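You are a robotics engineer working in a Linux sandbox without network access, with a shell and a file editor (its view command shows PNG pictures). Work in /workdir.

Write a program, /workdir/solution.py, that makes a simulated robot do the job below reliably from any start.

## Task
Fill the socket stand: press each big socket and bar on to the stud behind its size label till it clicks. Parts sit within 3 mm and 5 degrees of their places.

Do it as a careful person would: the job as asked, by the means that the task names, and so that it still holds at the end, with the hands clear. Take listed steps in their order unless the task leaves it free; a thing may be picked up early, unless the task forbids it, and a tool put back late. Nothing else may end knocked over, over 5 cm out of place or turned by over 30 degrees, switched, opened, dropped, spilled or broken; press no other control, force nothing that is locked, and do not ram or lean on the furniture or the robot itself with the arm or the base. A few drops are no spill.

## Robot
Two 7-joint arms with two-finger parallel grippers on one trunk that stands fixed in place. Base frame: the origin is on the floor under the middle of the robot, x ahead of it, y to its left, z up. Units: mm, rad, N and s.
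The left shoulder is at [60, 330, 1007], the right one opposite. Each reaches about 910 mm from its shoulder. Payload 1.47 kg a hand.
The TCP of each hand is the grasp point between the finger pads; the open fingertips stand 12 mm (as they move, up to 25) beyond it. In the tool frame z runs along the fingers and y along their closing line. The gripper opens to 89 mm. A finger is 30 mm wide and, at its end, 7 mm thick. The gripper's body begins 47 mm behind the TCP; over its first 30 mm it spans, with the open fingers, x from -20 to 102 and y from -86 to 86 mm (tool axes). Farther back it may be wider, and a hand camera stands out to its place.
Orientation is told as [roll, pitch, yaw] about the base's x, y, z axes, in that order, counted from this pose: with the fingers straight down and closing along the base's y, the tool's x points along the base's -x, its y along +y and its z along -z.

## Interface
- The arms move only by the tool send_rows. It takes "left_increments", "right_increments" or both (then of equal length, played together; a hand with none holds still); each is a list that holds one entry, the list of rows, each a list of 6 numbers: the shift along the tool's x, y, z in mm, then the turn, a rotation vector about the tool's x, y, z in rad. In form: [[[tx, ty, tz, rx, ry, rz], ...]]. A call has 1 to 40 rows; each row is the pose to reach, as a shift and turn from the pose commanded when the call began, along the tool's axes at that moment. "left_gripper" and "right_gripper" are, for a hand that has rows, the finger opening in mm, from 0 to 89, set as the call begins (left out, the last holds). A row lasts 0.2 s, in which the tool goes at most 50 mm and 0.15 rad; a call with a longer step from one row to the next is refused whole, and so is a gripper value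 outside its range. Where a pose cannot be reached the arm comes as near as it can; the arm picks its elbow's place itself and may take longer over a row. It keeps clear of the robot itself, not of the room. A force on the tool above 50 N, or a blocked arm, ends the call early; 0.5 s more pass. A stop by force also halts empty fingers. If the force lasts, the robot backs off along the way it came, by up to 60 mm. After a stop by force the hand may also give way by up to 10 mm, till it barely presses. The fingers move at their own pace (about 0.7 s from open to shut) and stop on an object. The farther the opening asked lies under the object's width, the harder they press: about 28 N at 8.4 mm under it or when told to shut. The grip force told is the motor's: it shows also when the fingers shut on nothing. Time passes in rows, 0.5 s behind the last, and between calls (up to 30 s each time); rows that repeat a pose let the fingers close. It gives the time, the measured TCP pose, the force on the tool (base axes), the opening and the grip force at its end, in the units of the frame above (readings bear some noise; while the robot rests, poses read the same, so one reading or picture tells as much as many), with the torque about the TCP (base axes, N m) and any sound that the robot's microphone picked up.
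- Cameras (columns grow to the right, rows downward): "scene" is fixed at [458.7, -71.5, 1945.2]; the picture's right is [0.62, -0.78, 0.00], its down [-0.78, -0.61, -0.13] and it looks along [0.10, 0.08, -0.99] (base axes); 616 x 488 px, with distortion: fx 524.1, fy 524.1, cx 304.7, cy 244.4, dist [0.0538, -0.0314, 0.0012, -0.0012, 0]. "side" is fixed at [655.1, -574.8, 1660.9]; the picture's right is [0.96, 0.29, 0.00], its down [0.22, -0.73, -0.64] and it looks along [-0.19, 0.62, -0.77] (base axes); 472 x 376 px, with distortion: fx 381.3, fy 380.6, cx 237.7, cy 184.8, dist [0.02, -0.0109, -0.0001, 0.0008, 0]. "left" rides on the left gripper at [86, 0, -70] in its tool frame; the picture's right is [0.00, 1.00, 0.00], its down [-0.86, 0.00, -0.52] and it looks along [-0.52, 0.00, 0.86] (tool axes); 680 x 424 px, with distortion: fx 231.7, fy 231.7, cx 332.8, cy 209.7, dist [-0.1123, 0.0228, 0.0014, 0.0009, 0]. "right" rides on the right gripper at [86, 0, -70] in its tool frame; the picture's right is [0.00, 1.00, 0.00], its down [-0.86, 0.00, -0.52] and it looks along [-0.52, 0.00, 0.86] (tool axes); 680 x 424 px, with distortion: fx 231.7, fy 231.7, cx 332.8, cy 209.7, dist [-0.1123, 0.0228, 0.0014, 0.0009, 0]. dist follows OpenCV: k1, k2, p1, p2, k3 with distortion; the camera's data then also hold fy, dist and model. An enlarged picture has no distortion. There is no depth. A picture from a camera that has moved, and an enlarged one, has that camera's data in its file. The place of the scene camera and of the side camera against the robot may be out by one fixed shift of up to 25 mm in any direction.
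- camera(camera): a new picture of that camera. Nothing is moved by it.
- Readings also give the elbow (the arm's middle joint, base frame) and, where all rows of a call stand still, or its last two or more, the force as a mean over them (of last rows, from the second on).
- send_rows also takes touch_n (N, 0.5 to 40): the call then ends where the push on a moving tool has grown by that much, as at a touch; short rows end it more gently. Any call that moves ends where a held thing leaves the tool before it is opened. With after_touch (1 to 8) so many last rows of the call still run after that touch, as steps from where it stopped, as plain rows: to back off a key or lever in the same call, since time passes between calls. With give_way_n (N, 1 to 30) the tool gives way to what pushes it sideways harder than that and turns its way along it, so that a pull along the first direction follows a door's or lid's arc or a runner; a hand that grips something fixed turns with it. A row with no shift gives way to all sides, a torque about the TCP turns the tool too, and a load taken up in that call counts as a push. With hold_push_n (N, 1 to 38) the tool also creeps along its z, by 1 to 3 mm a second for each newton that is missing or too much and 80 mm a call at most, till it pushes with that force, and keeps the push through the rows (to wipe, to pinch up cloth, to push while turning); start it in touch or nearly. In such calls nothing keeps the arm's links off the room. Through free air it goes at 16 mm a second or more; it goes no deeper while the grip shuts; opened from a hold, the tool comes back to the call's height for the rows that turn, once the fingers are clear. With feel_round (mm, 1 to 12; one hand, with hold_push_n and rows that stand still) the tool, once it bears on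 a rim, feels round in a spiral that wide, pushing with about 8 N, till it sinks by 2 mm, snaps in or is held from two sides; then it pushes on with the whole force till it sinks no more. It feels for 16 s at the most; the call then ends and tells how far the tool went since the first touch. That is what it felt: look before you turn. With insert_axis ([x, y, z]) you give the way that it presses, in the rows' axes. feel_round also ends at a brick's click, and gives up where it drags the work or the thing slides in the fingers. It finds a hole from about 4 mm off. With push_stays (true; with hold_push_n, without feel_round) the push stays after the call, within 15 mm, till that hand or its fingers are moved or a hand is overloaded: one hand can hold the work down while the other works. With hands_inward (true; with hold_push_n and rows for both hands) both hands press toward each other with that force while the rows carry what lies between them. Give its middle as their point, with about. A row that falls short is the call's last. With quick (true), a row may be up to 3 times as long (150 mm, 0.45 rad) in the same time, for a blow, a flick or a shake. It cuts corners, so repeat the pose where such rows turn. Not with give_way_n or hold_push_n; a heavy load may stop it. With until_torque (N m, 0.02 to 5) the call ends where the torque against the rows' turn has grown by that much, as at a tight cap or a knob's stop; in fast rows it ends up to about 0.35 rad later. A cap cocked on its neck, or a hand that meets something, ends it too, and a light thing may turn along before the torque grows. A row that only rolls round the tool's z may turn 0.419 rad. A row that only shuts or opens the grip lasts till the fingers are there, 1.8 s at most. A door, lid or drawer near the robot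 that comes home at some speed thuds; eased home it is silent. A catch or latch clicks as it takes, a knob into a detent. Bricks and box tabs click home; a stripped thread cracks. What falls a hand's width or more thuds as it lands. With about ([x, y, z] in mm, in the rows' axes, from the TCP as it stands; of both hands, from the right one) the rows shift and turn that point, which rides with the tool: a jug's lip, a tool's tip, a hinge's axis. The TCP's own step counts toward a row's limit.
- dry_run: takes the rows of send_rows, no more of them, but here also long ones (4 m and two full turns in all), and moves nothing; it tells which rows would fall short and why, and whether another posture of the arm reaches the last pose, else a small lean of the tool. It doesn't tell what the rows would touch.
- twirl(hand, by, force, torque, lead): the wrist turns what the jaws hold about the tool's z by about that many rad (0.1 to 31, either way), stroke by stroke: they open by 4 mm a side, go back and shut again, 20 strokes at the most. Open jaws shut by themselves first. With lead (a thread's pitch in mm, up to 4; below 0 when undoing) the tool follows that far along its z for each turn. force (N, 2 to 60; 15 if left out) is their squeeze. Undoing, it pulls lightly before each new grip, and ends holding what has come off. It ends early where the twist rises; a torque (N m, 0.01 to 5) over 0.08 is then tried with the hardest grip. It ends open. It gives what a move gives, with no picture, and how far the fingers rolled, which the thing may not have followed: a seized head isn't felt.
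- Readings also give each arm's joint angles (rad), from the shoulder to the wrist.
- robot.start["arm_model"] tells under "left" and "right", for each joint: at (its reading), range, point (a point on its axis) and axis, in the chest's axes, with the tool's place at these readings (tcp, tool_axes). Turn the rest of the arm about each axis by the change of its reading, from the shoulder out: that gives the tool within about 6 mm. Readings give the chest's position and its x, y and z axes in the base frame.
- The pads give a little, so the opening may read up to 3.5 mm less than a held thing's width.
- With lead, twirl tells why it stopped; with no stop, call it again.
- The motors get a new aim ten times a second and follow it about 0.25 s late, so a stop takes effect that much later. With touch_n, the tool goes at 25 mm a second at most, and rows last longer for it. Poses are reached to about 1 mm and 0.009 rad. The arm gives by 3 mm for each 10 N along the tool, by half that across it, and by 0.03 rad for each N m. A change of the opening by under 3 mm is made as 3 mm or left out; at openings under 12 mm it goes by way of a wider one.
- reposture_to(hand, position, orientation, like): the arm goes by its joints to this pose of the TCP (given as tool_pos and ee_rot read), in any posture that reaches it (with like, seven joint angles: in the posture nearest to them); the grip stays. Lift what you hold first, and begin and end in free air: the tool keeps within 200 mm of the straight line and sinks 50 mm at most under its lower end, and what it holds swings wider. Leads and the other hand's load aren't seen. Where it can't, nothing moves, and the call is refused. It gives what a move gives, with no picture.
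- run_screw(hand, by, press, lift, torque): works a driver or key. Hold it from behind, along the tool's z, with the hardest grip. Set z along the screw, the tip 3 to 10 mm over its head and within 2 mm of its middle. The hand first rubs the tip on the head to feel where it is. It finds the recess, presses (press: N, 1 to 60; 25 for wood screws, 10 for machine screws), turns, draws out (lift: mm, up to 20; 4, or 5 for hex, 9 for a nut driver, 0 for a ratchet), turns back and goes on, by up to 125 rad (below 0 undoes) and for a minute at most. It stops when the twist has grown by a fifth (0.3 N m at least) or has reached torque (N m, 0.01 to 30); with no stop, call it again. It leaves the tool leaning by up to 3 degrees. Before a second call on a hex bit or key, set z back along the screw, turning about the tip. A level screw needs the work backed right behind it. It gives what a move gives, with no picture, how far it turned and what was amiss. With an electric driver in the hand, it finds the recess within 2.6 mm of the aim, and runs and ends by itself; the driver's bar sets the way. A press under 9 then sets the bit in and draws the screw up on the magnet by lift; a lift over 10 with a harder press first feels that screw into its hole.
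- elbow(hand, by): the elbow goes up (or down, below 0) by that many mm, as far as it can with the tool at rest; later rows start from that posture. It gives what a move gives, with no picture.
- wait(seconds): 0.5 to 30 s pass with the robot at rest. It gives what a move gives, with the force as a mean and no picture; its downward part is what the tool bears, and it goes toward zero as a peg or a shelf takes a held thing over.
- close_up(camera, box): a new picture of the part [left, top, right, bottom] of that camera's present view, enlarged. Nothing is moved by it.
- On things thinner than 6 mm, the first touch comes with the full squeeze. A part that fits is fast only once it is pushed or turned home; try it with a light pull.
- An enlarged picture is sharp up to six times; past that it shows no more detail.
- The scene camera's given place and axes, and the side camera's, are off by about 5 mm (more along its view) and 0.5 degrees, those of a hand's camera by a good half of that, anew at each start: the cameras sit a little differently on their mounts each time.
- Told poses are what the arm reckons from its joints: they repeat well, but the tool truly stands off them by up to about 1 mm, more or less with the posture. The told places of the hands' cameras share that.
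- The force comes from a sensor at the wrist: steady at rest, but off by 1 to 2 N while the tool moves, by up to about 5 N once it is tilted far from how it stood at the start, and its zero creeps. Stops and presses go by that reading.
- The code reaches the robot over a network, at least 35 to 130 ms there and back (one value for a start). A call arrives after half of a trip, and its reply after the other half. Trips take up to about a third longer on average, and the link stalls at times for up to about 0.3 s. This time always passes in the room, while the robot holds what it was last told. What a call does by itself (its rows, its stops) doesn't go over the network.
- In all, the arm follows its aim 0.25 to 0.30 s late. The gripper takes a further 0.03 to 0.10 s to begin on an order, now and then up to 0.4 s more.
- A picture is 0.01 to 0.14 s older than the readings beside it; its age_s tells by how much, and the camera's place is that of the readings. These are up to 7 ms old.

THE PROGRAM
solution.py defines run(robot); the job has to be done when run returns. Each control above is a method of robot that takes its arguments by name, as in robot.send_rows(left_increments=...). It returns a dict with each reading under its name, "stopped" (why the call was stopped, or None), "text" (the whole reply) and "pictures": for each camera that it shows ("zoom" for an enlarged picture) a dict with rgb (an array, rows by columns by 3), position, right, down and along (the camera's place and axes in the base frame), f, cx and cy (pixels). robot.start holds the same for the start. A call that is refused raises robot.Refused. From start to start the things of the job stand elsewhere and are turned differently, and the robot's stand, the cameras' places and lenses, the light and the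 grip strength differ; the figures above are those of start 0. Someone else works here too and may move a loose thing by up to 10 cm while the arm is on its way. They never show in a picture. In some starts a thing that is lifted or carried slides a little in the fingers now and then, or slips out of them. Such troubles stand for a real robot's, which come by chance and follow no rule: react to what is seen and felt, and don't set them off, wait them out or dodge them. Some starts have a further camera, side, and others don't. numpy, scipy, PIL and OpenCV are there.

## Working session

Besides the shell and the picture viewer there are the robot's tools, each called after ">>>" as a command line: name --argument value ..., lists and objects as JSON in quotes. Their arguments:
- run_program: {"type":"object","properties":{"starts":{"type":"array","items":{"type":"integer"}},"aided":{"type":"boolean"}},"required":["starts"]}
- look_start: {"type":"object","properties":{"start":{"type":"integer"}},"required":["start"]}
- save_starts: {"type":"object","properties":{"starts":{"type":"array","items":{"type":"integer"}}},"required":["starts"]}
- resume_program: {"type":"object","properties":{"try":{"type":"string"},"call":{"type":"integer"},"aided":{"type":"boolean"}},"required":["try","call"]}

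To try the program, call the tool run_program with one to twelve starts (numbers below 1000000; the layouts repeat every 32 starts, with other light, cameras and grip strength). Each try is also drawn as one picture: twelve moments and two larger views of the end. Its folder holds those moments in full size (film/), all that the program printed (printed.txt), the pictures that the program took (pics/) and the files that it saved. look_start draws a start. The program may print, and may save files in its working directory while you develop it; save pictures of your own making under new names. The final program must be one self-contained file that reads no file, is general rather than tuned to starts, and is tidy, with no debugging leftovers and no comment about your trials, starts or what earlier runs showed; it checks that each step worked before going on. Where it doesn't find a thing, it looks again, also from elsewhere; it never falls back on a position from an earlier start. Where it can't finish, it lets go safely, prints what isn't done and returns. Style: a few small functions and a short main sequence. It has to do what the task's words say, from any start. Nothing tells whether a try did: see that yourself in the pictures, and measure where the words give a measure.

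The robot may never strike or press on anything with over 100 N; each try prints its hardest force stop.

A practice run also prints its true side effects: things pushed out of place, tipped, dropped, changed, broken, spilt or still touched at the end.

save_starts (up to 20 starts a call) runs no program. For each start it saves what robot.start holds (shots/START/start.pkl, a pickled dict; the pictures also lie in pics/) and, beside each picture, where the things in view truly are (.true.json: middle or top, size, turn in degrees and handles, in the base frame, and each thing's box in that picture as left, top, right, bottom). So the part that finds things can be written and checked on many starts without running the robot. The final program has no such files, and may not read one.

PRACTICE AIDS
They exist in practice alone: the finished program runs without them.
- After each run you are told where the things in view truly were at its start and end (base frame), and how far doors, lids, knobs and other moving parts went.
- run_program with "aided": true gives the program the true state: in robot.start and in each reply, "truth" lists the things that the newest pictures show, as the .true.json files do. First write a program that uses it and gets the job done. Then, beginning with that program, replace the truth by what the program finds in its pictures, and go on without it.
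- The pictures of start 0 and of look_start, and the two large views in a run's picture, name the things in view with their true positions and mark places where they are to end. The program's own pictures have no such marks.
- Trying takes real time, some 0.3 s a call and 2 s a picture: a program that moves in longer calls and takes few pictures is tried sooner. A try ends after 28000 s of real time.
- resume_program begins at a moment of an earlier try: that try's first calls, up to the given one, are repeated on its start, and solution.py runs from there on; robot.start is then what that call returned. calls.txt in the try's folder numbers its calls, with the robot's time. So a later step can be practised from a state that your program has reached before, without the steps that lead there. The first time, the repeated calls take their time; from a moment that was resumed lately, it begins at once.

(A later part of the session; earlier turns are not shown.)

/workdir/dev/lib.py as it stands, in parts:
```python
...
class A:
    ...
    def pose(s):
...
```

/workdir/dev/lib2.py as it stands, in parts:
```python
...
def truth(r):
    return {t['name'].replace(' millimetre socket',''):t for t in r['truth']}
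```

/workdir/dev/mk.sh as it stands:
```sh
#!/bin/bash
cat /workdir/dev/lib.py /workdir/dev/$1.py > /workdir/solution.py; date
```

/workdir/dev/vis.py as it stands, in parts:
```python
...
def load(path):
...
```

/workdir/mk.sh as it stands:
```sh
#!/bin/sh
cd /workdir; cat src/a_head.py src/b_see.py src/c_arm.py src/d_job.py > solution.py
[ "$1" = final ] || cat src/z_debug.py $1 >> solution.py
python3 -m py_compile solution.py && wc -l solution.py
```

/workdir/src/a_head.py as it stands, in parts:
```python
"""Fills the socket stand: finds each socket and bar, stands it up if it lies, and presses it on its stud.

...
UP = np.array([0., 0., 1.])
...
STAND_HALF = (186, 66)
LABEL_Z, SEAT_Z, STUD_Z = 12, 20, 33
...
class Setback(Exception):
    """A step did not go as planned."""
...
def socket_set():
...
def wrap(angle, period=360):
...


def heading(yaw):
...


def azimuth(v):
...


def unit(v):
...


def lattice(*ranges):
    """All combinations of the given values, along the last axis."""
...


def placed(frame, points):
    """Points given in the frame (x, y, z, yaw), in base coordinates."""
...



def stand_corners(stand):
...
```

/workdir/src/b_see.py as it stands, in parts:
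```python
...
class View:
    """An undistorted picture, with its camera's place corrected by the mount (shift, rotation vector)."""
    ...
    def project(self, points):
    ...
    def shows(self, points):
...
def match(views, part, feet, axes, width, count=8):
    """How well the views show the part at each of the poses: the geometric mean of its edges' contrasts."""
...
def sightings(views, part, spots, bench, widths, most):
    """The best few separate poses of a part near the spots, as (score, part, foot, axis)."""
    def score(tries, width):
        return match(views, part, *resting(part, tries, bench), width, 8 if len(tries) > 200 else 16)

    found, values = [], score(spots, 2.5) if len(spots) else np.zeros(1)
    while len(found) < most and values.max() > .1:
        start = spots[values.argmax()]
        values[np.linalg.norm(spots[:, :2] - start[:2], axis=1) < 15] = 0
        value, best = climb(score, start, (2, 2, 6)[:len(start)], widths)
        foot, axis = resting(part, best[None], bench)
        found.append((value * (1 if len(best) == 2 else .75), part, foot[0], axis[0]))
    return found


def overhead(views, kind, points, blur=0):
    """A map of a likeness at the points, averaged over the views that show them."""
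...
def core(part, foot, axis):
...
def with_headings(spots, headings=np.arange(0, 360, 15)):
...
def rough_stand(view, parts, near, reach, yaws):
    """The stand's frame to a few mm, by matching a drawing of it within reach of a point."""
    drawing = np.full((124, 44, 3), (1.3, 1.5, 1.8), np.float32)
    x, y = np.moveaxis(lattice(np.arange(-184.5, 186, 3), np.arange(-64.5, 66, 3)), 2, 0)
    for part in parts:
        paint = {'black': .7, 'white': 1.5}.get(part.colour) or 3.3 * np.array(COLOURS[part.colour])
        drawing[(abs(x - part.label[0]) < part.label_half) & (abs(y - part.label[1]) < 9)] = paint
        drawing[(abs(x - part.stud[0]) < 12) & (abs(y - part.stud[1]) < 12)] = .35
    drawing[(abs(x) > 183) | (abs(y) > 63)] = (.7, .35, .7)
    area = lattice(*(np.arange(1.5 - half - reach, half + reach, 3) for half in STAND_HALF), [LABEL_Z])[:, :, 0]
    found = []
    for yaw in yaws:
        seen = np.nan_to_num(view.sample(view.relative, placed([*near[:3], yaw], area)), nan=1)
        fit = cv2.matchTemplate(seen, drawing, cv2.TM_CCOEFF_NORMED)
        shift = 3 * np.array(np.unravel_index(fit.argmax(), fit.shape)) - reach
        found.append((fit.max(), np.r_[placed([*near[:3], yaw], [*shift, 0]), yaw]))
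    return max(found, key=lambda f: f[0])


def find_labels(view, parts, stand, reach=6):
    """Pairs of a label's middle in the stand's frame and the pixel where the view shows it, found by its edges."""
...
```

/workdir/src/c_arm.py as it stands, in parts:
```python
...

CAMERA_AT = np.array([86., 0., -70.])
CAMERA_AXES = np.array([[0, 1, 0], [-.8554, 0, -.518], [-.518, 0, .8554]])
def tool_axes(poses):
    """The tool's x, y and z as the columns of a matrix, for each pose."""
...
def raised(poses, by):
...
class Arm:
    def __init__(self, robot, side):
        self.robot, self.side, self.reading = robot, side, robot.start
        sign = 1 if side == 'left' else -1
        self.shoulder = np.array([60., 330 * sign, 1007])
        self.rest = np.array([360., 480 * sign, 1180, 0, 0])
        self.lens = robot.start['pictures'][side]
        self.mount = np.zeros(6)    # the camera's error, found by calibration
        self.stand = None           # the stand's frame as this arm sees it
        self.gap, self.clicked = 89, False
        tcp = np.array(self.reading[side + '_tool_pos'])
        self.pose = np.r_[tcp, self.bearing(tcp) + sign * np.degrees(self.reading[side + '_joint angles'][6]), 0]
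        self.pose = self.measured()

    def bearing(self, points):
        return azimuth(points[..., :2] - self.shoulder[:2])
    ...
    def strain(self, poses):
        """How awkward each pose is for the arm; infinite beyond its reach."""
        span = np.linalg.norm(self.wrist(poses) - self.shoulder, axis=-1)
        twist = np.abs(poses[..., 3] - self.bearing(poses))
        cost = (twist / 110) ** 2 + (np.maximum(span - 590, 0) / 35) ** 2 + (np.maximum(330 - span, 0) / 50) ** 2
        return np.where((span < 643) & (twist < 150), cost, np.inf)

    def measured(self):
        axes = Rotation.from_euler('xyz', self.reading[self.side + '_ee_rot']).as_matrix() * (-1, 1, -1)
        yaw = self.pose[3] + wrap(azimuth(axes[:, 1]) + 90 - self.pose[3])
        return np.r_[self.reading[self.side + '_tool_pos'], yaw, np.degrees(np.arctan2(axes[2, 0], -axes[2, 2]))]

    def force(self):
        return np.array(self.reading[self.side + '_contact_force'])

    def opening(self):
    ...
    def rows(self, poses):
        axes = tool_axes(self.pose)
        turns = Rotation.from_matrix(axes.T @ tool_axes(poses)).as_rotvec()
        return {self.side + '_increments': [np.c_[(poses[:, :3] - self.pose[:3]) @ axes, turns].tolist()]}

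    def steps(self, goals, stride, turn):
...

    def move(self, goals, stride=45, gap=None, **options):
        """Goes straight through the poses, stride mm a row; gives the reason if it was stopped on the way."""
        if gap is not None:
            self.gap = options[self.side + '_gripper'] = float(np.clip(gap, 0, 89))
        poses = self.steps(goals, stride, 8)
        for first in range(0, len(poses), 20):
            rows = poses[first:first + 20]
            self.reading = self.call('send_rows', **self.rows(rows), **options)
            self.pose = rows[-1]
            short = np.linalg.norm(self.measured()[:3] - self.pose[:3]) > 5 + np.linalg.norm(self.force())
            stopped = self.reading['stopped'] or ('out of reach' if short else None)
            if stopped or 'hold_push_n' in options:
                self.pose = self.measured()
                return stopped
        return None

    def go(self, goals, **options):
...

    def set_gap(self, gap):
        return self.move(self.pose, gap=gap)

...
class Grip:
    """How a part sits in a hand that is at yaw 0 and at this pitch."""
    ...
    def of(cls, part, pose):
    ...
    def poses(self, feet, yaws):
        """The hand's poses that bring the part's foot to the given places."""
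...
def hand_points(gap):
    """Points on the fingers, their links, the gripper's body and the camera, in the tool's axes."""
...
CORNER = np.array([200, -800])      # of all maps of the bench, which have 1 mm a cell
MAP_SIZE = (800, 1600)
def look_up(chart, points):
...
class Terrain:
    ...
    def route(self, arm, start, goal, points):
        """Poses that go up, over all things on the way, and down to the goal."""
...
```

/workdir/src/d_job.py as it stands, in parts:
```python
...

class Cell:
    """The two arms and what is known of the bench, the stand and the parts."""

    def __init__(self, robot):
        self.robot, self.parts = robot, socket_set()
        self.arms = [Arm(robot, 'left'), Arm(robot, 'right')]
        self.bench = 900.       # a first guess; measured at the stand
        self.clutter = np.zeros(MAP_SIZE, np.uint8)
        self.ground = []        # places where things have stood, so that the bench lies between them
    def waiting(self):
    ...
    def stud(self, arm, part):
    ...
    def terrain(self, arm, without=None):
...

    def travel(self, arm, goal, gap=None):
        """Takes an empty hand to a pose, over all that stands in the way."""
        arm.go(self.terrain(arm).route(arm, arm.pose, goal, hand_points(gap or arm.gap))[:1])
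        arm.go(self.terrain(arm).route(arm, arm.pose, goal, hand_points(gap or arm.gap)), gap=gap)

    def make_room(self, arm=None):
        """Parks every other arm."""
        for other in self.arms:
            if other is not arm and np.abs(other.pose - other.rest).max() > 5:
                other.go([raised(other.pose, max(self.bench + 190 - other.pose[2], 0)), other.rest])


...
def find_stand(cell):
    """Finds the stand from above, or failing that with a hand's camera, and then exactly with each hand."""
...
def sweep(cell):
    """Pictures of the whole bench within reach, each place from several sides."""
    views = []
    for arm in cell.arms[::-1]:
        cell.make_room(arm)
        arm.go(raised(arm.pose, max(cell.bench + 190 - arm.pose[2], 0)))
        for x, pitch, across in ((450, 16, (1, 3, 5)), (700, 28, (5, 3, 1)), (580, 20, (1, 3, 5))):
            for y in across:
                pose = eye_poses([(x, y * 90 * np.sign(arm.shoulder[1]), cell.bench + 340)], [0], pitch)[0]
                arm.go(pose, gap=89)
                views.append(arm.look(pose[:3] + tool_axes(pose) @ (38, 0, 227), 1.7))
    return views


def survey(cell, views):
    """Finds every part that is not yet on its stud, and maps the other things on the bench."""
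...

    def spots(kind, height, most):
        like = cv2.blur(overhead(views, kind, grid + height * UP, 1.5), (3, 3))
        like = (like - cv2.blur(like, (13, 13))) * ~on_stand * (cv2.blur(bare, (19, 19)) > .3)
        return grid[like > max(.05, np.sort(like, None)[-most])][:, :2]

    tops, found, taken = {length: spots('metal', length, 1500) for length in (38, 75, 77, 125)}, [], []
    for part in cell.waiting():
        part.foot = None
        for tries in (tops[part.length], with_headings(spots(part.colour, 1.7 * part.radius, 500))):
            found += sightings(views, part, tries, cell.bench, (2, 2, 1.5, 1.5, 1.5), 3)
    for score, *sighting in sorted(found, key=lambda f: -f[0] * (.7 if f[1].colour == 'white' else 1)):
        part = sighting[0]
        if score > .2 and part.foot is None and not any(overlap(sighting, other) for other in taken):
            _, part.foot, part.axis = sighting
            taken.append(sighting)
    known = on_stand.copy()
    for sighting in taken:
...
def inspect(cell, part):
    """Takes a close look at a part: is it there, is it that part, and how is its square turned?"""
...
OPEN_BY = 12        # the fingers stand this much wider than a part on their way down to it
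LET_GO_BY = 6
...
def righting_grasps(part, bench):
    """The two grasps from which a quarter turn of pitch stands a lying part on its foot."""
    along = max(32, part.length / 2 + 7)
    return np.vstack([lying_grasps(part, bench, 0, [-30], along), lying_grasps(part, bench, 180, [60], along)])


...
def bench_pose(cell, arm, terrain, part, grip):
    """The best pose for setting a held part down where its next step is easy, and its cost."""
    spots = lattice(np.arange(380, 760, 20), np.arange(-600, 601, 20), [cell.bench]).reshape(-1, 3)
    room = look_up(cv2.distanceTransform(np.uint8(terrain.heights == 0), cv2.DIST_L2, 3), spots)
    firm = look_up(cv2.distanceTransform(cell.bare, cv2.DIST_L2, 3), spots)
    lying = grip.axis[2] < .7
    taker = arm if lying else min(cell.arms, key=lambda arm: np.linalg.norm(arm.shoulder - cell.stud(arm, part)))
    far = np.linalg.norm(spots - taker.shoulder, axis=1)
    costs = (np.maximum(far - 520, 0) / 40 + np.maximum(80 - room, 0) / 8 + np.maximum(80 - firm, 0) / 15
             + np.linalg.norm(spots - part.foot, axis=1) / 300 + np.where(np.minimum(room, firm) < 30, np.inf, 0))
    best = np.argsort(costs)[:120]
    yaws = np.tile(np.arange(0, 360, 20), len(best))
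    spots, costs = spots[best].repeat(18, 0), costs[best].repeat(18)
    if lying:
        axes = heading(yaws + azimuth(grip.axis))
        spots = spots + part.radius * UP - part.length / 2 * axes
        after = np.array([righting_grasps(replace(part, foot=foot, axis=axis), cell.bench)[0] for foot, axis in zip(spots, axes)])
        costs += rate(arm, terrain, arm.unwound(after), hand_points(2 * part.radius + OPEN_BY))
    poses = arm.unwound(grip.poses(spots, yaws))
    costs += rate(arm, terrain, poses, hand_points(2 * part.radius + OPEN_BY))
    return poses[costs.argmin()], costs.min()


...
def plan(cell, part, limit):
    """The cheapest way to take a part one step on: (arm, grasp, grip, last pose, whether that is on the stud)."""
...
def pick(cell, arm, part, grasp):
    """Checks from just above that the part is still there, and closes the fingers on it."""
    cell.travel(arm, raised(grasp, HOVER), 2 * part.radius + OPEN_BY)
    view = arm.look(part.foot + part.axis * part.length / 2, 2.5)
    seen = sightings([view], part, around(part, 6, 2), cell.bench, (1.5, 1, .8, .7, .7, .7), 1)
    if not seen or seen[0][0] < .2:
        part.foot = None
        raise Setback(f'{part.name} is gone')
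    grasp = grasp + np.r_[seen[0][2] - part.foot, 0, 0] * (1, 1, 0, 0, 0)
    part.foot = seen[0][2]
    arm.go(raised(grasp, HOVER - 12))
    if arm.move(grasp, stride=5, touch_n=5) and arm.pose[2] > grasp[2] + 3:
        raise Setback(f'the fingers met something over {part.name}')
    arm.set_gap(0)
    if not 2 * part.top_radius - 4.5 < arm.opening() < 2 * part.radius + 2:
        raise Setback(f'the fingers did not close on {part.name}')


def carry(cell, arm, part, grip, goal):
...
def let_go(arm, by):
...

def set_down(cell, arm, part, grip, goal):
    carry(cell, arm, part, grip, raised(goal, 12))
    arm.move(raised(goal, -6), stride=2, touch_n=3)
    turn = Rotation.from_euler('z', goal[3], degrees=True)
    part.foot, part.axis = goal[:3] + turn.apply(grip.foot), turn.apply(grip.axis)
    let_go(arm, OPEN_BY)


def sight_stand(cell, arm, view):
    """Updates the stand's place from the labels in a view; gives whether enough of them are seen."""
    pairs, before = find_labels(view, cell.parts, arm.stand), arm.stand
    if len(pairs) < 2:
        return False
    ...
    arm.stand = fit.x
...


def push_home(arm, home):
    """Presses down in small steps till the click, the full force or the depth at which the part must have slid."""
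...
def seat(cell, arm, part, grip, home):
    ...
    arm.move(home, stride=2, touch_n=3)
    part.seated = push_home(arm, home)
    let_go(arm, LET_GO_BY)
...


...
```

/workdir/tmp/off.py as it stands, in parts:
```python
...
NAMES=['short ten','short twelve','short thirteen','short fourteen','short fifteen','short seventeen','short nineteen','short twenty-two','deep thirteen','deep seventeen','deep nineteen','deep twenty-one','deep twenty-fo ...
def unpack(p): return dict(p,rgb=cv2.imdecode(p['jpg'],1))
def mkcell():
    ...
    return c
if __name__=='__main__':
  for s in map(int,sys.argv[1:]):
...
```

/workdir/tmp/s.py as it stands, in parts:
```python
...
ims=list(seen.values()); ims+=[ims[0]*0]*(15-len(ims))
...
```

```bash
cd /workdir; cat > tmp/b75.py <<'E'
import sys; sys.path.insert(0,'tmp'); from off import *
import off
def sets():
    for s in (2,4,16,24,19,10,6,28):
        d=pickle.load(open('runs/011_start%s/data.pkl'%s,'rb')); [p.update(rgb=p['rgb'][:int(p['cy']+.15*p['f'])]) for p in d['survey']]
        yield s,[View(p,d['mount_'+p['side']]) for p in d['survey']],{q.name:d['truth'][n] for q,n in zip(socket_set(),NAMES)},900
    e=pickle.load(open('runs/012_start4/log.pkl','rb'))[0]
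    yield 'r4',[View(unpack(p),e['mounts'][k<9]) for k,p in enumerate(e['views'])],e['truth'],e['bench']
E0=off.edges; ims=[]
for s,views,truth,bench in sets():
  for p in socket_set():
    t=truth[p.name]
    if t['tilt']<45: continue
    c=np.array(t['centre']); off.edges=E0
    f=sightings(views,p,with_headings(lattice(np.arange(-30,31,3),np.arange(-30,31,3)).reshape(-1,2)+c[:2]),bench,(2,2,1.5,1.5,1.5),1)
    if not f: print(s,p.name,'none'); continue
    v,_,foot,axis=f[0]; parts=[]
    for k in range(3):
        off.edges=lambda *a:E0(*a)[k:k+1]; parts.append(round(match(views,p,foot[None],axis[None],1.5,16)[0],2).item())
    print(s,p.name,'%.2f'%v,parts,'e%.1f'%np.linalg.norm(foot+axis*p.length/2-c))
    if p.name=='bar 75':
        for v in sorted(views,key=lambda v:np.linalg.norm(v.eye-c)+1000*(not v.shows(c)))[:4]:
            u=v.project(c); ims.append(cv2.resize(cv2.getRectSubPix(np.ascontiguousarray(v.picture['rgb'][...,::-1]),(110,110),tuple(u)),None,fx=2.5,fy=2.5))
cv2.imwrite('tmp/m.png',np.hstack([np.vstack(ims[i:i+3]) for i in range(0,len(ims),4)]))
E
python3 tmp/b75.py
```

```text
2 10 0.42 [0.58, 0.52, 0.59] e1.4
2 12 0.46 [0.65, 0.52, 0.68] e2.0
2 13 0.47 [0.63, 0.59, 0.67] e0.9
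2 bar 75 0.45 [0.6, 0.53, 0.67] e1.0
4 22 0.30 [0.27, 0.41, 0.6] e0.9
4 17 deep 0.43 [0.72, 0.49, 0.54] e0.8
4 bar 75 0.42 [0.42, 0.55, 0.74] e1.0
16 13 0.48 [0.74, 0.55, 0.66] e1.1
16 19 0.48 [0.72, 0.53, 0.7] e1.5
16 17 deep 0.45 [0.74, 0.48, 0.61] e1.3
16 19 deep 0.43 [0.7, 0.44, 0.63] e1.0
16 bar 75 0.46 [0.63, 0.56, 0.67] e0.5
24 15 0.50 [0.82, 0.54, 0.67] e0.8
24 13 deep 0.42 [0.59, 0.56, 0.54] e1.4
24 19 deep 0.44 [0.65, 0.48, 0.64] e1.3
24 24 deep 0.41 [0.62, 0.42, 0.64] e1.4
24 bar 75 0.39 [0.41, 0.55, 0.6] e0.9
19 10 0.43 [0.59, 0.47, 0.67] e0.8
19 19 deep 0.44 [0.69, 0.48, 0.6] e0.6
19 24 deep 0.36 [0.54, 0.34, 0.63] e0.5
10 13 deep 0.43 [0.66, 0.5, 0.59] e1.1
6 14 0.43 [0.56, 0.49, 0.68] e1.6
6 19 0.44 [0.66, 0.5, 0.62] e0.4
28 12 0.44 [0.65, 0.53, 0.59] e1.1
28 17 0.49 [0.74, 0.55, 0.68] e0.5
28 17 deep 0.42 [0.67, 0.45, 0.57] e0.5
r4 22 0.29 [0.23, 0.44, 0.56] e1.6
r4 17 deep 0.44 [0.75, 0.46, 0.59] e1.5
r4 bar 75 0.35 [0.34, 0.53, 0.56] e0.9
```

View /workdir/tmp/m.png

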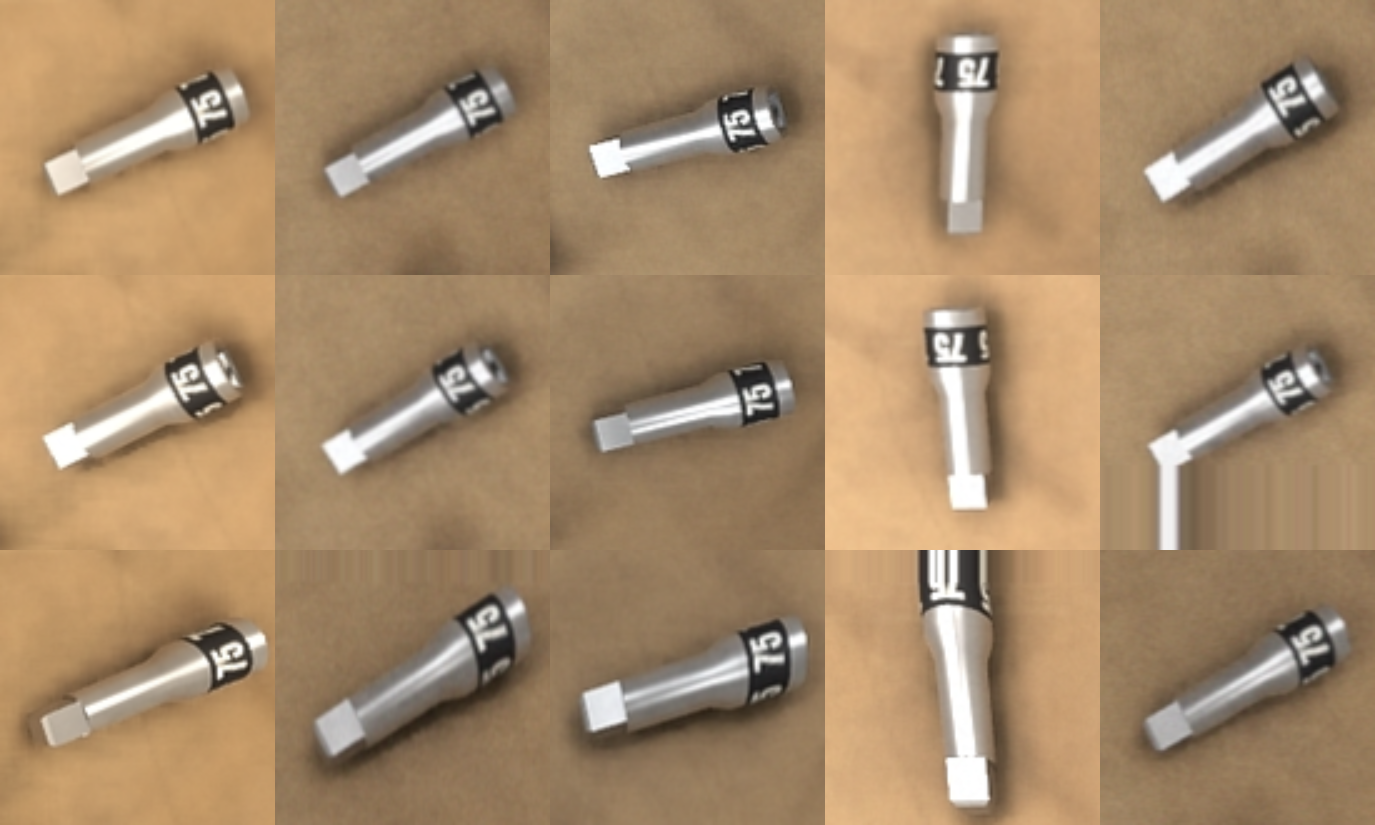

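```bash
cd /workdir; cat > tmp/rank.py <<'E'
import sys; sys.path.insert(0,'tmp'); from off import *
def sets():
    for s in (2,4,16,24,19,10,6,28):
        d=pickle.load(open('runs/011_start%s/data.pkl'%s,'rb')); [p.update(rgb=p['rgb'][:int(p['cy']+.15*p['f'])]) for p in d['survey']]
        yield s,[View(p,d['mount_'+p['side']]) for p in d['survey']],{q.name:d['truth'][n] for q,n in zip(socket_set(),NAMES)},900,d['stand_left']-[0,0,12,0]
    for r in (0,4):
        e=pickle.load(open('runs/012_start%d/log.pkl'%r,'rb'))[0]
        yield 'r%d'%r,[View(unpack(p),e['mounts'][k<9]) for k,p in enumerate(e['views'])],e['truth'],e['bench'],e['stands'][0]
ims=[]
for s,views,truth,bench,stand in sets():
    grid = lattice(*(corner + np.arange(1.5, size, 4) for corner, size in zip(CORNER, MAP_SIZE)), [bench])[:, :, 0]
    on_stand = (np.abs((grid - stand[:3]) @ heading(stand[3] + np.array([0, 90])).T) < np.array(STAND_HALF) + 6).all(-1)
    bare = overhead(views, 'bench', grid); line=[]
    for p in socket_set():
        t=truth[p.name]; c=np.array(t['centre']); L=t['tilt']>45
        kind,h=(p.colour,1.7*p.radius) if L else ('metal',p.length)
        like = cv2.blur(overhead(views, kind, grid + h * UP, 1.5), (3, 3))
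        if L:
            v,_,foot,axis=sightings(views,p,with_headings(lattice(np.arange(-30,31,3),np.arange(-30,31,3)).reshape(-1,2)+c[:2]),bench,(2,2,1.5,1.5,1.5),1)[0]; c=foot+13*axis
        near=np.linalg.norm(grid[...,:2]-c[:2],axis=-1)<3.2; rk=[]
        ok=~on_stand * (cv2.blur(bare, (19, 19)) > .3)
        for m in ((like - cv2.blur(like, (13, 13)))*ok, cv2.morphologyEx(like,cv2.MORPH_TOPHAT,np.ones((11,11)))*ok):
            rk.append('%d(%.2f)'%((m>m[near].max()).sum(),m[near].max()))
        if max(int(r.split('(')[0]) for r in rk)>(150 if L else 600) or m[near].max()<.1: line.append(p.name+'L'*L+' '+'/'.join(rk))
    print(s,' | '.join(line))
E
python3 tmp/rank.py
```

```text
2 bar 75L 180(0.19)/269(0.26)
4 bar 75L 518(0.12)/530(0.18)
16 bar 75L 188(0.21)/281(0.29)
24 24 deepL 1234(0.10)/955(0.21) | bar 75L 327(0.23)/504(0.30)
19 24 deepL 1266(0.05)/567(0.17)
10 
6 
28 
r0 
r4 bar 75L 910(0.15)/1039(0.23)
```

```bash
cd /workdir; python3 - <<'E'
s=open('src/d_job.py').read()
s=s.replace('''    def spots(kind, height, most):
        like = cv2.blur(overhead(views, kind, grid + height * UP, 1.5), (3, 3))
        like = (like - cv2.blur(like, (13, 13))) * ~on_stand * (cv2.blur(bare, (19, 19)) > .3)
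        return grid[like > max(.05, np.sort(like, None)[-most])][:, :2]

    tops, found, taken = {length: spots('metal', length, 1500) for length in (38, 75, 77, 125)}, [], []
''','''    def spots(kind, height):
        like = cv2.blur(overhead(views, kind, grid + height * UP, 1.5), (3, 3))
        like = cv2.morphologyEx(like, cv2.MORPH_TOPHAT, np.ones((11, 11))) * ~on_stand * (cv2.blur(bare, (19, 19)) > .3)
        return grid[like > max(.06, np.sort(like, None)[-2500])][:, :2]

    tops, found, taken = {length: spots('metal', length) for length in (38, 75, 77, 125)}, [], []
''').replace("1.7 * part.radius, 500)","1.7 * part.radius)")
open('src/d_job.py','w').write(s)
E
(python3 tmp/sv2.py 2 4 6 10 runs/012_start0 > tmp/o1 &  python3 tmp/sv2.py 16 19 24 28 runs/012_start4 >tmp/o2; wait; cat tmp/o1 tmp/o2)
```

```text
2 10s 22 0.44/0.00/0.00() e1.6
4 8s 22L 0.30/0.00/0.07(21 deep) e0.9
6 9s 22 0.51/0.26/0.00() e1.2 | bar 125 0.30/0.21/0.00() e1.6
10 9s 22 0.41/0.20/0.00() e2.8
16 11s 22 0.50/0.22/0.13(bar 125) e1.6
19 9s 22 0.52/0.00/0.08(17 deep) e1.2
24 11s 22 0.52/0.26/0.00() e1.5 | bar 75L 0.39/0.28/0.22(bar 125) e1.0
28 9s 22 0.46/0.19/0.10(21 deep) e1.6Traceback (most recent call last):
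  File "/workdir/tmp/sv2.py", line 28, in <module>
    check(c,[View(unpack(p),p['mount'] if 'mount' in p else e['mounts'][k<9]) for k,p in enumerate(e['views'])],e['truth'],s[5:])
    ~~~~~^^^^^^^^^^^^^^^^^^^^^^^^^^^^^^^^^^^^^^^^^^^^^^^^^^^^^^^^^^^^^^^^^^^^^^^^^^^^^^^^^^^^^^^^^^^^^^^^^^^^^^^^^^^^^^^^^^^^^^^^
  File "/workdir/tmp/sv2.py", line 7, in check
    off.sightings=spy; t0=time.time(); off.survey(c,views); off.sightings=orig; line=[]; got=[p for p in c.waiting() if p.foot is not None]
                                       ~~~~~~~~~~^^^^^^^^^
  File "<string>", line 682, in survey
  File "/workdir/tmp/sv2.py", line 6, in spy
    r=orig(*a); rec.extend(r); return r
  File "<string>", line 246, in sightings
  File "<string>", line 244, in score
  File "<string>", line 212, in match
  File "<string>", line 212, in <genexpr>
  File "<string>", line 140, in sample
cv2.error: OpenCV(4.12.0) /io/opencv/modules/imgproc/src/imgwarp.cpp:1713: error: (-215:Assertion failed) dst.cols < SHRT_MAX && dst.rows < SHRT_MAX && src.cols < SHRT_MAX && src.rows < SHRT_MAX in function 'remap'

Traceback (most recent call last):
  File "/workdir/tmp/sv2.py", line 28, in <module>
    check(c,[View(unpack(p),p['mount'] if 'mount' in p else e['mounts'][k<9]) for k,p in enumerate(e['views'])],e['truth'],s[5:])
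    ~~~~~^^^^^^^^^^^^^^^^^^^^^^^^^^^^^^^^^^^^^^^^^^^^^^^^^^^^^^^^^^^^^^^^^^^^^^^^^^^^^^^^^^^^^^^^^^^^^^^^^^^^^^^^^^^^^^^^^^^^^^^^
  File "/workdir/tmp/sv2.py", line 7, in check
    off.sightings=spy; t0=time.time(); off.survey(c,views); off.sightings=orig; line=[]; got=[p for p in c.waiting() if p.foot is not None]
                                       ~~~~~~~~~~^^^^^^^^^
  File "<string>", line 682, in survey
  File "/workdir/tmp/sv2.py", line 6, in spy
    r=orig(*a); rec.extend(r); return r
  File "<string>", line 246, in sightings
  File "<string>", line 244, in score
  File "<string>", line 212, in match
  File "<string>", line 212, in <genexpr>
  File "<string>", line 140, in sample
cv2.error: OpenCV(4.12.0) /io/opencv/modules/imgproc/src/imgwarp.cpp:1713: error: (-215:Assertion failed) dst.cols < SHRT_MAX && dst.rows < SHRT_MAX && src.cols < SHRT_MAX && src.rows < SHRT_MAX in function 'remap'
```

```bash
cd /workdir; python3 - <<'E'
s=open('src/b_see.py').read()
s=s.replace('''    found, values = [], score(spots, 2.5) if len(spots) else np.zeros(1)
    while len(found) < most and values.max() > .1:''','''    found = []
    values = np.array([value for first in range(0, len(spots), 9000) for value in score(spots[first:first + 9000], 2.5)])
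    while len(found) < most and values.max(initial=0) > .1:''')
open('src/b_see.py','w').write(s)

s=open('src/c_arm.py').read()
s=s.replace("        self.pose = self.measured()\n\n    def bearing","        self.settle()\n\n    def bearing")
old=s[s.index("    def measured(self):"):s.index("    def force(self):")]
s=s.replace(old,'''    def eased(self, poses):
        """The same poses, drawn towards the shoulder as far as is needed to reach them."""
        wrist = self.wrist(poses) - self.shoulder
        excess = np.hypot(wrist[:, 0], wrist[:, 1]) - np.sqrt(np.maximum(REACH ** 2 - wrist[:, 2] ** 2, 0))
        return poses - np.c_[np.maximum(excess, 0)[:, None] * unit(wrist[:, :2]), np.zeros((len(poses), 3))]

    def measured_axes(self):
        return Rotation.from_euler('xyz', self.reading[self.side + '_ee_rot']).as_matrix() * (-1, 1, -1)

    def measured(self):
        axes = self.measured_axes()
        yaw = self.pose[3] + wrap(azimuth(axes[:, 1]) + 90 - self.pose[3])
        return np.r_[self.reading[self.side + '_tool_pos'], yaw, np.degrees(np.arctan2(axes[2, 0], -axes[2, 2]))]

    def settle(self):
        """Counts the next rows from where the hand is, as the robot does after a stop."""
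        self.pose, self.axes = self.measured(), self.measured_axes()

''')
s=s.replace("(span < 643)","(span < REACH)").replace("CAMERA_AT = ","REACH = 643         # from the shoulder to the wrist\nCAMERA_AT = ",1)
s=s.replace('''        axes = tool_axes(self.pose)
        turns = Rotation.from_matrix(axes.T @ tool_axes(poses)).as_rotvec()
        return {self.side + '_increments': [np.c_[(poses[:, :3] - self.pose[:3]) @ axes, turns].tolist()]}''','''        turns = Rotation.from_matrix(self.axes.T @ tool_axes(poses)).as_rotvec()
        return {self.side + '_increments': [np.c_[(poses[:, :3] - self.pose[:3]) @ self.axes, turns].tolist()]}''')
s=s.replace("poses = self.steps(goals, stride, 8)","poses = self.eased(self.steps(goals, stride, 7.5))")
s=s.replace("def move(self, goals, stride=45,","def move(self, goals, stride=38,")
s=s.replace("            self.pose = rows[-1]\n","            self.pose, self.axes = rows[-1], tool_axes(rows[-1])\n")
s=s.replace("                self.pose = self.measured()\n                return stopped","                self.settle()\n                return stopped")
s=s.replace('''    def set_gap(self, gap):''','''    def rise(self, height):
        if self.pose[2] < height:
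            self.go(raised(self.pose, height - self.pose[2]))

    def holding(self):
        return self.gap == 0 and self.opening() > 6

    def set_gap(self, gap):''')
open('src/c_arm.py','w').write(s)

s=open('src/d_job.py').read()
s=s.replace('''        arm.go(self.terrain(arm).route(arm, arm.pose, goal, hand_points(gap or arm.gap))[:1])
        arm.go(self.terrain(arm).route(arm, arm.pose, goal, hand_points(gap or arm.gap)), gap=gap)
''','''        route = self.terrain(arm).route(arm, arm.pose, goal, np.vstack([hand_points(gap), hand_points(arm.opening())]))
        arm.rise(route[0, 2])
        arm.go(route[1:], gap=gap)
''').replace("def travel(self, arm, goal, gap=None)","def travel(self, arm, goal, gap)")
s=s.replace("                other.go([raised(other.pose, max(self.bench + 190 - other.pose[2], 0)), other.rest])","                other.rise(self.bench + CLEAR)\n                other.go(other.rest)")
s=s.replace("        arm.go(raised(arm.pose, max(cell.bench + 190 - arm.pose[2], 0)))\n","        arm.rise(cell.bench + CLEAR)\n")
s=s.replace("class Cell:",'''CLEAR = 190         # this far over the bench, an empty hand passes over everything


class Cell:''')
s=s.replace("along = max(32, part.length / 2 + 7)","along = max(29, part.length / 2 + 7)")
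old=s[s.index("    spots = lattice(np.arange(380, 760, 20)"):s.index("    best = np.argsort(costs)[:120]")]
s=s.replace(old,'''    spots = lattice(np.arange(300, 800, 20), np.arange(-600, 601, 20), [cell.bench]).reshape(-1, 3)
    room = look_up(cv2.distanceTransform(np.uint8(terrain.heights == 0), cv2.DIST_L2, 3), spots)
    firm = Delaunay(np.vstack(cell.ground)).find_simplex(spots[:, :2]) >= 0
    lying = grip.axis[2] < .7

    def stretch(taker, points):
        return np.maximum(np.linalg.norm(points - taker.shoulder, axis=-1) - 540, 0) ** 2 / 4000

    costs = stretch(arm, spots) if lying else np.min(
        [stretch(taker, spots) + stretch(taker, cell.stud(taker, part)) for taker in cell.arms], 0)
    costs += np.maximum(80 - room, 0) / 8 + np.linalg.norm(spots - part.foot, axis=1) / 150
    costs[~firm | (room < part.length / 2 * lying + 25)] = np.inf
''')
old=s[s.index("def set_down("):s.index("def sight_stand")]
s=s.replace(old,'''def set_down(cell, arm, part, grip, goal):
    carry(cell, arm, part, grip, raised(goal, 15))
    arm.move(raised(goal, -15), stride=2, touch_n=3)
    turn = Rotation.from_euler('z', goal[3], degrees=True)
    part.foot, part.axis = goal[:3] + turn.apply(grip.foot), turn.apply(grip.axis)
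    let_go(arm, OPEN_BY)


''')
old=s[s.index("    part.seated = push_home(arm, home)"):]
s=s.replace(old,'''    if not push_home(arm, home):
        arm.go(raised(arm.pose, 25), stride=5)
        raise Setback(f'{part.name} did not click')
    part.seated = True
    let_go(arm, LET_GO_BY)


def advance(cell, part):
    """Takes a part one step on: on to its stud if it can be, else upright or to a better place."""
    part = inspect(cell, part)
    arm, grasp, grip, goal, on_stud = plan(cell, part, 12 + 8 * part.setbacks)
    grasp = pick(cell, arm, part, grasp)
    part.relays += not on_stud
    try:
        (seat if on_stud else set_down)(cell, arm, part, grip, goal)
    except Setback:
        if arm.holding():
            set_down(cell, arm, part, Grip.of(part, grasp), grasp)
        raise


def let_all_go(cell):
    for arm in cell.arms:
        if arm.holding():
            arm.move(raised(arm.pose, cell.bench + 25 - arm.pose[2]), stride=5, touch_n=3)
        if arm.gap == 0:
            arm.set_gap(max(arm.opening() + LET_GO_BY, 30))
    cell.make_room()


def run(robot):
    cell = Cell(robot)
    find_stand(cell)
    stale = True
    for _ in range(45):
        part = None
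        try:
            if stale:
                let_all_go(cell)
                survey(cell, sweep(cell))
            stale = False
            known = [part for part in cell.waiting() if part.foot is not None and part.setbacks < 4]
            if not known:
                break
            part = min(known, key=lambda part: (part.setbacks, part.length // 50, not part.upright))
            advance(cell, part)
        except (Blocked, Setback) as trouble:
            print(trouble)
            stale = isinstance(trouble, Setback)
            if part:
                part.setbacks += 1
    let_all_go(cell)
    print('Not on their studs:', [part.name for part in cell.waiting()] or 'none')
''')
s=s.replace("        raise Setback(f'the fingers did not close on {part.name}')\n","        raise Setback(f'the fingers did not close on {part.name}')\n    return grasp\n")
open('src/d_job.py','w').write(s)
E
cat > src/z_debug.py <<'E'


# ---- development logging
import pickle as _pk, time as _tm, traceback as _tb, builtins as _bi, sys as _sys
np.set_printoptions(precision=1,suppress=True,linewidth=200)
_NAMES=['short ten','short twelve','short thirteen','short fourteen','short fifteen','short seventeen','short nineteen','short twenty-two','deep thirteen','deep seventeen','deep nineteen','deep twenty-one','deep twenty-four','short half-inch bar','long half-inch bar']
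_SHORT=dict(zip(_NAMES,[p.name for p in socket_set()])); _SHORT['socket stand']='stand'
_lines=[]; _said=[]
def _p(*a): _lines.append(' '.join(map(str,a)))
def print(*a): _p('!!',*a); _said.append('#%d '%_spy.n+' '.join(map(str,a))[:70])
class _Spy:
    def __init__(s,r): s._r=r; s.start=r.start; s.Refused=r.Refused; s.n=0; s.pics=0; s.clock=0; s.truth={}; s.fresh=set(); s.verbose=False; s.held=None; s.note(r.start); s.lowelbow=2000; s.grip=None
    def note(s,rep):
        if rep.get('truth'): s.fresh=set()
        for t in rep.get('truth') or []:
            n=_SHORT.get(t['name'].replace(' millimetre socket',''),t['name']); o=s.truth.get(n)
            if o is not None and n!=s.held and (np.linalg.norm(np.subtract(o['centre'],t['centre']))>(1.5 if n=='stand' else 4)): _p('   [truth] %s moved %s -> %s tilt %s yaw %s->%s (call %d)'%(n,o['centre'],t['centre'],t['tilt'],o['yaw'],t['yaw'],s.n))
            s.truth[n]=t; s.fresh.add(n)
    def __getattr__(s,name):
        f=getattr(s._r,name)
        def g(**kw):
            rep=f(**kw); s.n+=1; s.clock=rep.get('clock',s.clock); s.note(rep); s.last=rep
            if name in('close_up','camera'): s.pics+=1
            side='left' if 'left_increments' in kw else 'right'
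            if name=='send_rows':
                s.lowelbow=min(s.lowelbow,rep[side+'_elbow'][2])
                if s.verbose or rep.get('heard') or (rep['stopped'] and ('touch_n' not in kw or 'held' in rep['stopped'])): _p('      #%d'%s.n,np.array(rep[side+'_tool_pos']),'F',np.array(rep[side+'_contact_force']),'gap',rep[side+'_finger_gap'],str(rep['stopped'] or '')[:170],rep.get('heard') or '')
                if 'short' in rep['text']: _p('      #%d TEXT'%s.n,rep['text'][:300].replace('\n',' | '))
            elif rep.get('heard'): _p('      #%d heard'%s.n,rep['heard'])
            if name=='dry_run' and 'every row is in reach' not in rep['text']: _p('      dry:',rep['text'].strip()[:260].replace('\n',' '))
            return rep
        return g
_spy=None; _log=[]; _cell=[]
def _wrap(name,before=None,after=None,owner=None):
    f=getattr(owner,name) if owner else globals().get(name)
    if f is None: return
    def g(*a,**k):
        if before: before(*a,**k)
        r=f(*a,**k)
        if after: after(r,*a,**k)
        return r
    if owner: setattr(owner,name,g)
    else: globals()[name]=g
def _tr(part):
    t=_spy.truth.get(part.name)
    if t is None or part.foot is None: return ''
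    return 'err %s yaw %.1f tilt %s'%(part.foot+part.axis*part.length/2-t['centre'],wrap(part.yaw-t['yaw'],90),t['tilt'])
def _pack(v):
    p={k:x for k,x in v.picture.items() if k!='rgb'}; p['jpg']=cv2.imencode('.png',v.picture['rgb'])[1]; p['mount']=getattr(v,'mount_',np.zeros(6)); return p
def _looked(v,arm,point,zoom):
    v.mount_=arm.mount.copy(); who=_sys._getframe(2).f_code.co_name
    if who not in('sweep',): _log.append(dict(kind=who,n=_spy.n,view=_pack(v),side=arm.side,stand=arm.stand,pose=arm.measured(),part=_spy.held,truth=dict(_spy.truth),fresh=set(_spy.fresh),grip=_spy.grip,bench=_cell[0].bench,gap=arm.opening()))
_wrap('look',after=_looked,owner=Arm)
_wrap('__init__',after=lambda r,c,robot:_cell.append(c),owner=Cell)
def _surveyed(r,cell,views):
    _p('survey #%d t=%.0f:'%(_spy.n,_spy.clock),' '.join(p.name+('?' if p.foot is None else '' if p.upright else '(L)')+';' for p in cell.waiting()))
    for p in cell.waiting():
        t=_spy.truth.get(p.name)
        if t and p.foot is None: _p('   SURVEY MISS',p.name,t['centre'],t['tilt'])
        elif t and np.linalg.norm(p.foot+p.axis*p.length/2-t['centre'])>5: _p('   SURVEY BAD',p.name,_tr(p))
    _log.append(dict(kind='survey',n=_spy.n,views=[_pack(v) for v in views],stands=[a.stand for a in cell.arms],bench=cell.bench,truth=dict(_spy.truth),seated=[p.seated for p in cell.parts]))
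    h=cell.terrain(cell.arms[0]).heights; cv2.imwrite('map%d.png'%_spy.n,np.clip(h*2.,0,255).astype(np.uint8)[::-1,::-1])
_wrap('find_stand',after=lambda r,cell,*a:_p('stand',[a.stand for a in cell.arms],'mounts',[a.mount for a in cell.arms]))
_wrap('survey',after=_surveyed)
def _insp(cell,part): _p('== %s #%d t=%.0f'%(part.name,_spy.n,_spy.clock)); _spy.held=None
def _insp2(r,cell,part): _p('   seen',r.name,r.foot,'' if r.upright else 'lying %.0f'%azimuth(r.axis),_tr(r))
_wrap('inspect',before=_insp,after=_insp2)
_wrap('plan',after=lambda r,*a:_p('   plan',r[0].side,r[1],'->',r[3],'STUD' if r[4] else 'bench'))
def _picked(r,cell,arm,part,g): _spy.held=part.name; _p('   picked #%d gap'%_spy.n,arm.opening(),_tr(part),'off',arm.measured()-r)
_wrap('pick',after=_picked)
def _ss(r,cell,arm,view):
    t=_spy.truth.get(_spy.held); m=arm.measured(); g=_spy.grip; part=[p for p in cell.parts if p.name==_spy.held][0]
    c=placed(m[:4],g['foot']+g['axis']*part.length/2)
    _p('   stand',r,arm.stand,'labels',len(find_labels(view,cell.parts,arm.stand)),'off',m-arm.pose,'INHAND',t and ((np.array(t['centre'])-c)@np.array([heading(m[3]),heading(m[3]+90),UP]).T,t['tilt'],int(wrap(t['yaw']-arm.stand[3],90).round())))
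_wrap('sight_stand',after=_ss)
_wrap('seat',before=lambda cell,arm,part,grip,home:setattr(_spy,'grip',dict(grip.__dict__)))
_wrap('push_home',before=lambda arm,home,*a:(_p('   touch at',arm.measured()-home,'F',arm.force()),setattr(_spy,'verbose',True)),after=lambda r,arm,home,*a:(setattr(_spy,'verbose',False),_p('   PUSHED',_spy.held,r,'pitch %.0f depth %.1f'%(home[4],arm.measured()[2]-home[2]))))
_wrap('let_go',before=lambda arm,by:_p('   let go F',arm.force(),arm.measured()))
_run=run
def run(robot):
    global _spy
    _spy=_Spy(robot); t0=_tm.process_time()
    try: _run(_spy)
    except Exception: _p(_tb.format_exc()); _said.append('CRASH '+_tb.format_exc()[-200:])
    if _spy.truth:
        _spy.held=None; _spy.camera(camera='scene'); st=_spy.truth['stand']; yaw=_cell[0].arms[0].stand[3]; fr=[*st['centre'][:2],900,yaw+wrap(st['yaw']-yaw,180)]; bad=[]
        for p in socket_set():
            t=_spy.truth[p.name]; e=np.array(t['centre'])-placed(fr,[*p.stud,SEAT_Z+p.length/2])
            if np.hypot(*e[:2])>3.5 or abs(e[2])>1.1 or t['tilt']>2: bad.append('%s %s t%s'%(p.name,e.round(),t['tilt']))
        _said.append('VERDICT '+('ALL SEATED' if not bad else '; '.join(bad)))
    _said.append('calls %d pics %d clock %.0f cpu %.0f elbow %.0f'%(_spy.n,_spy.pics,_spy.clock,_tm.process_time()-t0,_spy.lowelbow))
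    _bi.print(' | '.join(_said[-14:])); open('dbg.txt','w').write('\n'.join(_lines+_said[-2:])+'\n')
    _pk.dump(_log,open('log.pkl','wb'))
E
cat > tmp/plan32.py <<'E'
import sys,json,glob; sys.path.insert(0,'tmp'); from off import *
def truth(s):
    seen={}
    for f in glob.glob('shots/%d/pics/*.true.json'%s):
        for t in json.load(open(f))['things']: seen[t['name'].replace(' millimetre socket','')]=t
    return seen
def setup(s):
    T=truth(s); c=mkcell(); st=T['socket stand']
    for a in c.arms:
        a.stand=np.r_[st['centre'][:2],900,st['yaw']]
        a.reaches=(lambda a:lambda g:np.isfinite(a.strain(a.steps(g,40,10)[-1:])).all() and (np.linalg.norm(a.wrist(np.vstack([np.linspace(p,q,10) for p,q in zip(g,g[1:])]))-a.shoulder,axis=1)<648).all())(a)
    c.ground=[stand_corners(a.stand)[:,:2]]
    for p,n in zip(c.parts,NAMES):
        t=T[n]; p.axis=UP if t['tilt']<45 else heading(t['yaw']); p.foot=np.array(t['centre'])-p.axis*p.length/2; p.yaw=t['yaw']; c.ground.append(core(p,p.foot,p.axis)[:,:2])
    return c
if __name__=='__main__':
  verbose=len(sys.argv)==2
  for s in map(int,sys.argv[1:]):
    c=setup(s); line=[]; t0=time.time(); n=0; rng=np.random.default_rng(s)
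    for _ in range(45):
        known=[p for p in c.waiting() if p.setbacks<4]
        if not known: break
        p=min(known,key=lambda part:(part.setbacks,part.length//50,not part.upright))
        try: arm,g,grip,goal,on=plan(c,p,12+8*p.setbacks)
        except Blocked as e: line.append('B:'+p.name); p.setbacks+=1; continue
        n+=1
        if verbose: print('%8s'%p.name,' ' if p.upright else 'L',arm.side,g,goal,on)
        if on:
            p.seated=True
            if abs(g[4])>=20: line.append('%s@%d'%(p.name,g[4]))
        else:
            turn=Rotation.from_euler('z',goal[3],degrees=True); was=p.upright; p.foot,p.axis=goal[:3]+turn.apply(grip.foot),turn.apply(grip.axis); p.relays+=1; p.yaw=goal[3]+grip.turn+(0 if was else rng.uniform(0,90))
            line.append(('relay ' if was else 'up%d '%g[4] if p.upright else 'lay ')+p.name)
    print(s,n,'%.0fs'%(time.time()-t0),', '.join(line),'LEFT '+str([p.name for p in c.waiting()]) if c.waiting() else '',flush=True)
E
./mk.sh; (python3 tmp/plan32.py $(seq 0 15) > tmp/o1 &  python3 tmp/plan32.py $(seq 16 31) >tmp/o2; wait; cat tmp/o1 tmp/o2)
```

```text
1082 solution.py
0 18 3s 13@20, lay 14, up-30 14, 13 deep@30, 24 deep@20, bar 75@20, up-30 19 deep, bar 125@20 
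1 17 3s up-30 15, up-30 17, 13 deep@20, bar 125@20 
2 21 3s lay 10, up-30 10, lay 12, up-30 12, up-30 13, 13 deep@30, up60 bar 75, bar 125@20 
3 18 2s lay 13, up-30 13, up-30 14, 13 deep@30 
4 19 3s lay 22, up-30 22, 13 deep@30, up60 17 deep, up-30 bar 75, bar 125@20 
5 20 5s up-30 14, up-30 19, 13 deep@20, up-30 19 deep, B:bar 75, lay bar 75, up-30 bar 75 
6 19 4s up-30 14, lay 19, up-30 19, B:13 deep, bar 75@30, bar 125@20, relay 13 deep 
7 20 3s lay 14, up-30 14, 13 deep@30, up60 17 deep, lay bar 75, up-30 bar 75 
8 20 3s B:12, B:22, up-30 19 deep, up60 bar 75, B:12, lay 22, up-30 22, up-30 12 
9 20 4s 13@20, up-30 10, up-30 17, relay 13 deep, 24 deep@20, lay bar 75, up-30 bar 75, bar 125@20 
10 16 2s up60 13 deep 
11 16 2s up-30 19, 13 deep@30, 24 deep@20, bar 125@20 
12 16 4s 13@20, lay 10, up-30 10, B:14, up-30 19, B:13 deep, 21 deep@20, 24 deep@20, B:14, B:13 deep, B:14, B:13 deep, B:14, B:13 deep LEFT ['14', '13 deep']
13 19 3s up-30 13, lay 17, up-30 17, 13 deep@30, up60 21 deep, bar 125@20 
14 23 5s lay 10, up-30 10, lay 12, up-30 12, B:19, 13 deep@20, up-30 21 deep, lay bar 75, up-30 bar 75, up-30 19 
15 19 3s lay 12, up-30 12, lay 17, up-30 17, 13 deep@30, 24 deep@20 
16 21 5s up-30 13, up-30 19, up60 17 deep, lay 19 deep, up60 19 deep, up-30 bar 75 
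17 18 2s 17@20, 13 deep@20, up-30 24 deep, up60 bar 75, B:bar 125, relay bar 125 
18 21 3s lay 15, up-30 15, lay 22, up-30 22, 13 deep@30, 24 deep@20, lay bar 75, up-30 bar 75 
19 19 4s lay 10, up-30 10, 13 deep@20, up-30 19 deep, up60 24 deep, bar 125@20 
20 20 5s B:15, lay 22, up-30 22, 13 deep@30, 24 deep@20, up-30 19 deep, lay 15, up-30 15 
21 22 4s lay 13, up-30 13, up-30 15, lay 17, up-30 17, 13 deep@20, up60 19 deep, up60 bar 75 
22 19 2s 22@20, up-30 13, up-30 17, 13 deep@30, 21 deep@20, 24 deep@20, lay bar 75, up-30 bar 75 
23 19 3s up-30 15, lay 13 deep, up-30 13 deep, up-30 24 deep 
24 21 4s up-30 15, lay 13 deep, up-30 13 deep, up-30 19 deep, up-30 24 deep, up60 bar 75 
25 18 2s up-30 12, 13 deep@20, up60 17 deep, up-30 19 deep 
26 17 2s 13 deep@30, up-30 19 deep, up60 21 deep 
27 21 3s up-30 12, lay 13 deep, up-30 13 deep, up-30 24 deep, lay bar 75, up-30 bar 75, bar 75@20, bar 125@20 
28 18 2s up-30 12, up-30 17, up60 17 deep 
29 18 4s up-30 13, lay 22, up-30 22, 13 deep@20 
30 18 2s up-30 13, 13 deep@20, up60 21 deep, up60 24 deep 
31 21 3s lay 15, up-30 15, lay 13 deep, up-30 13 deep, lay 21 deep, up-30 21 deep 
```

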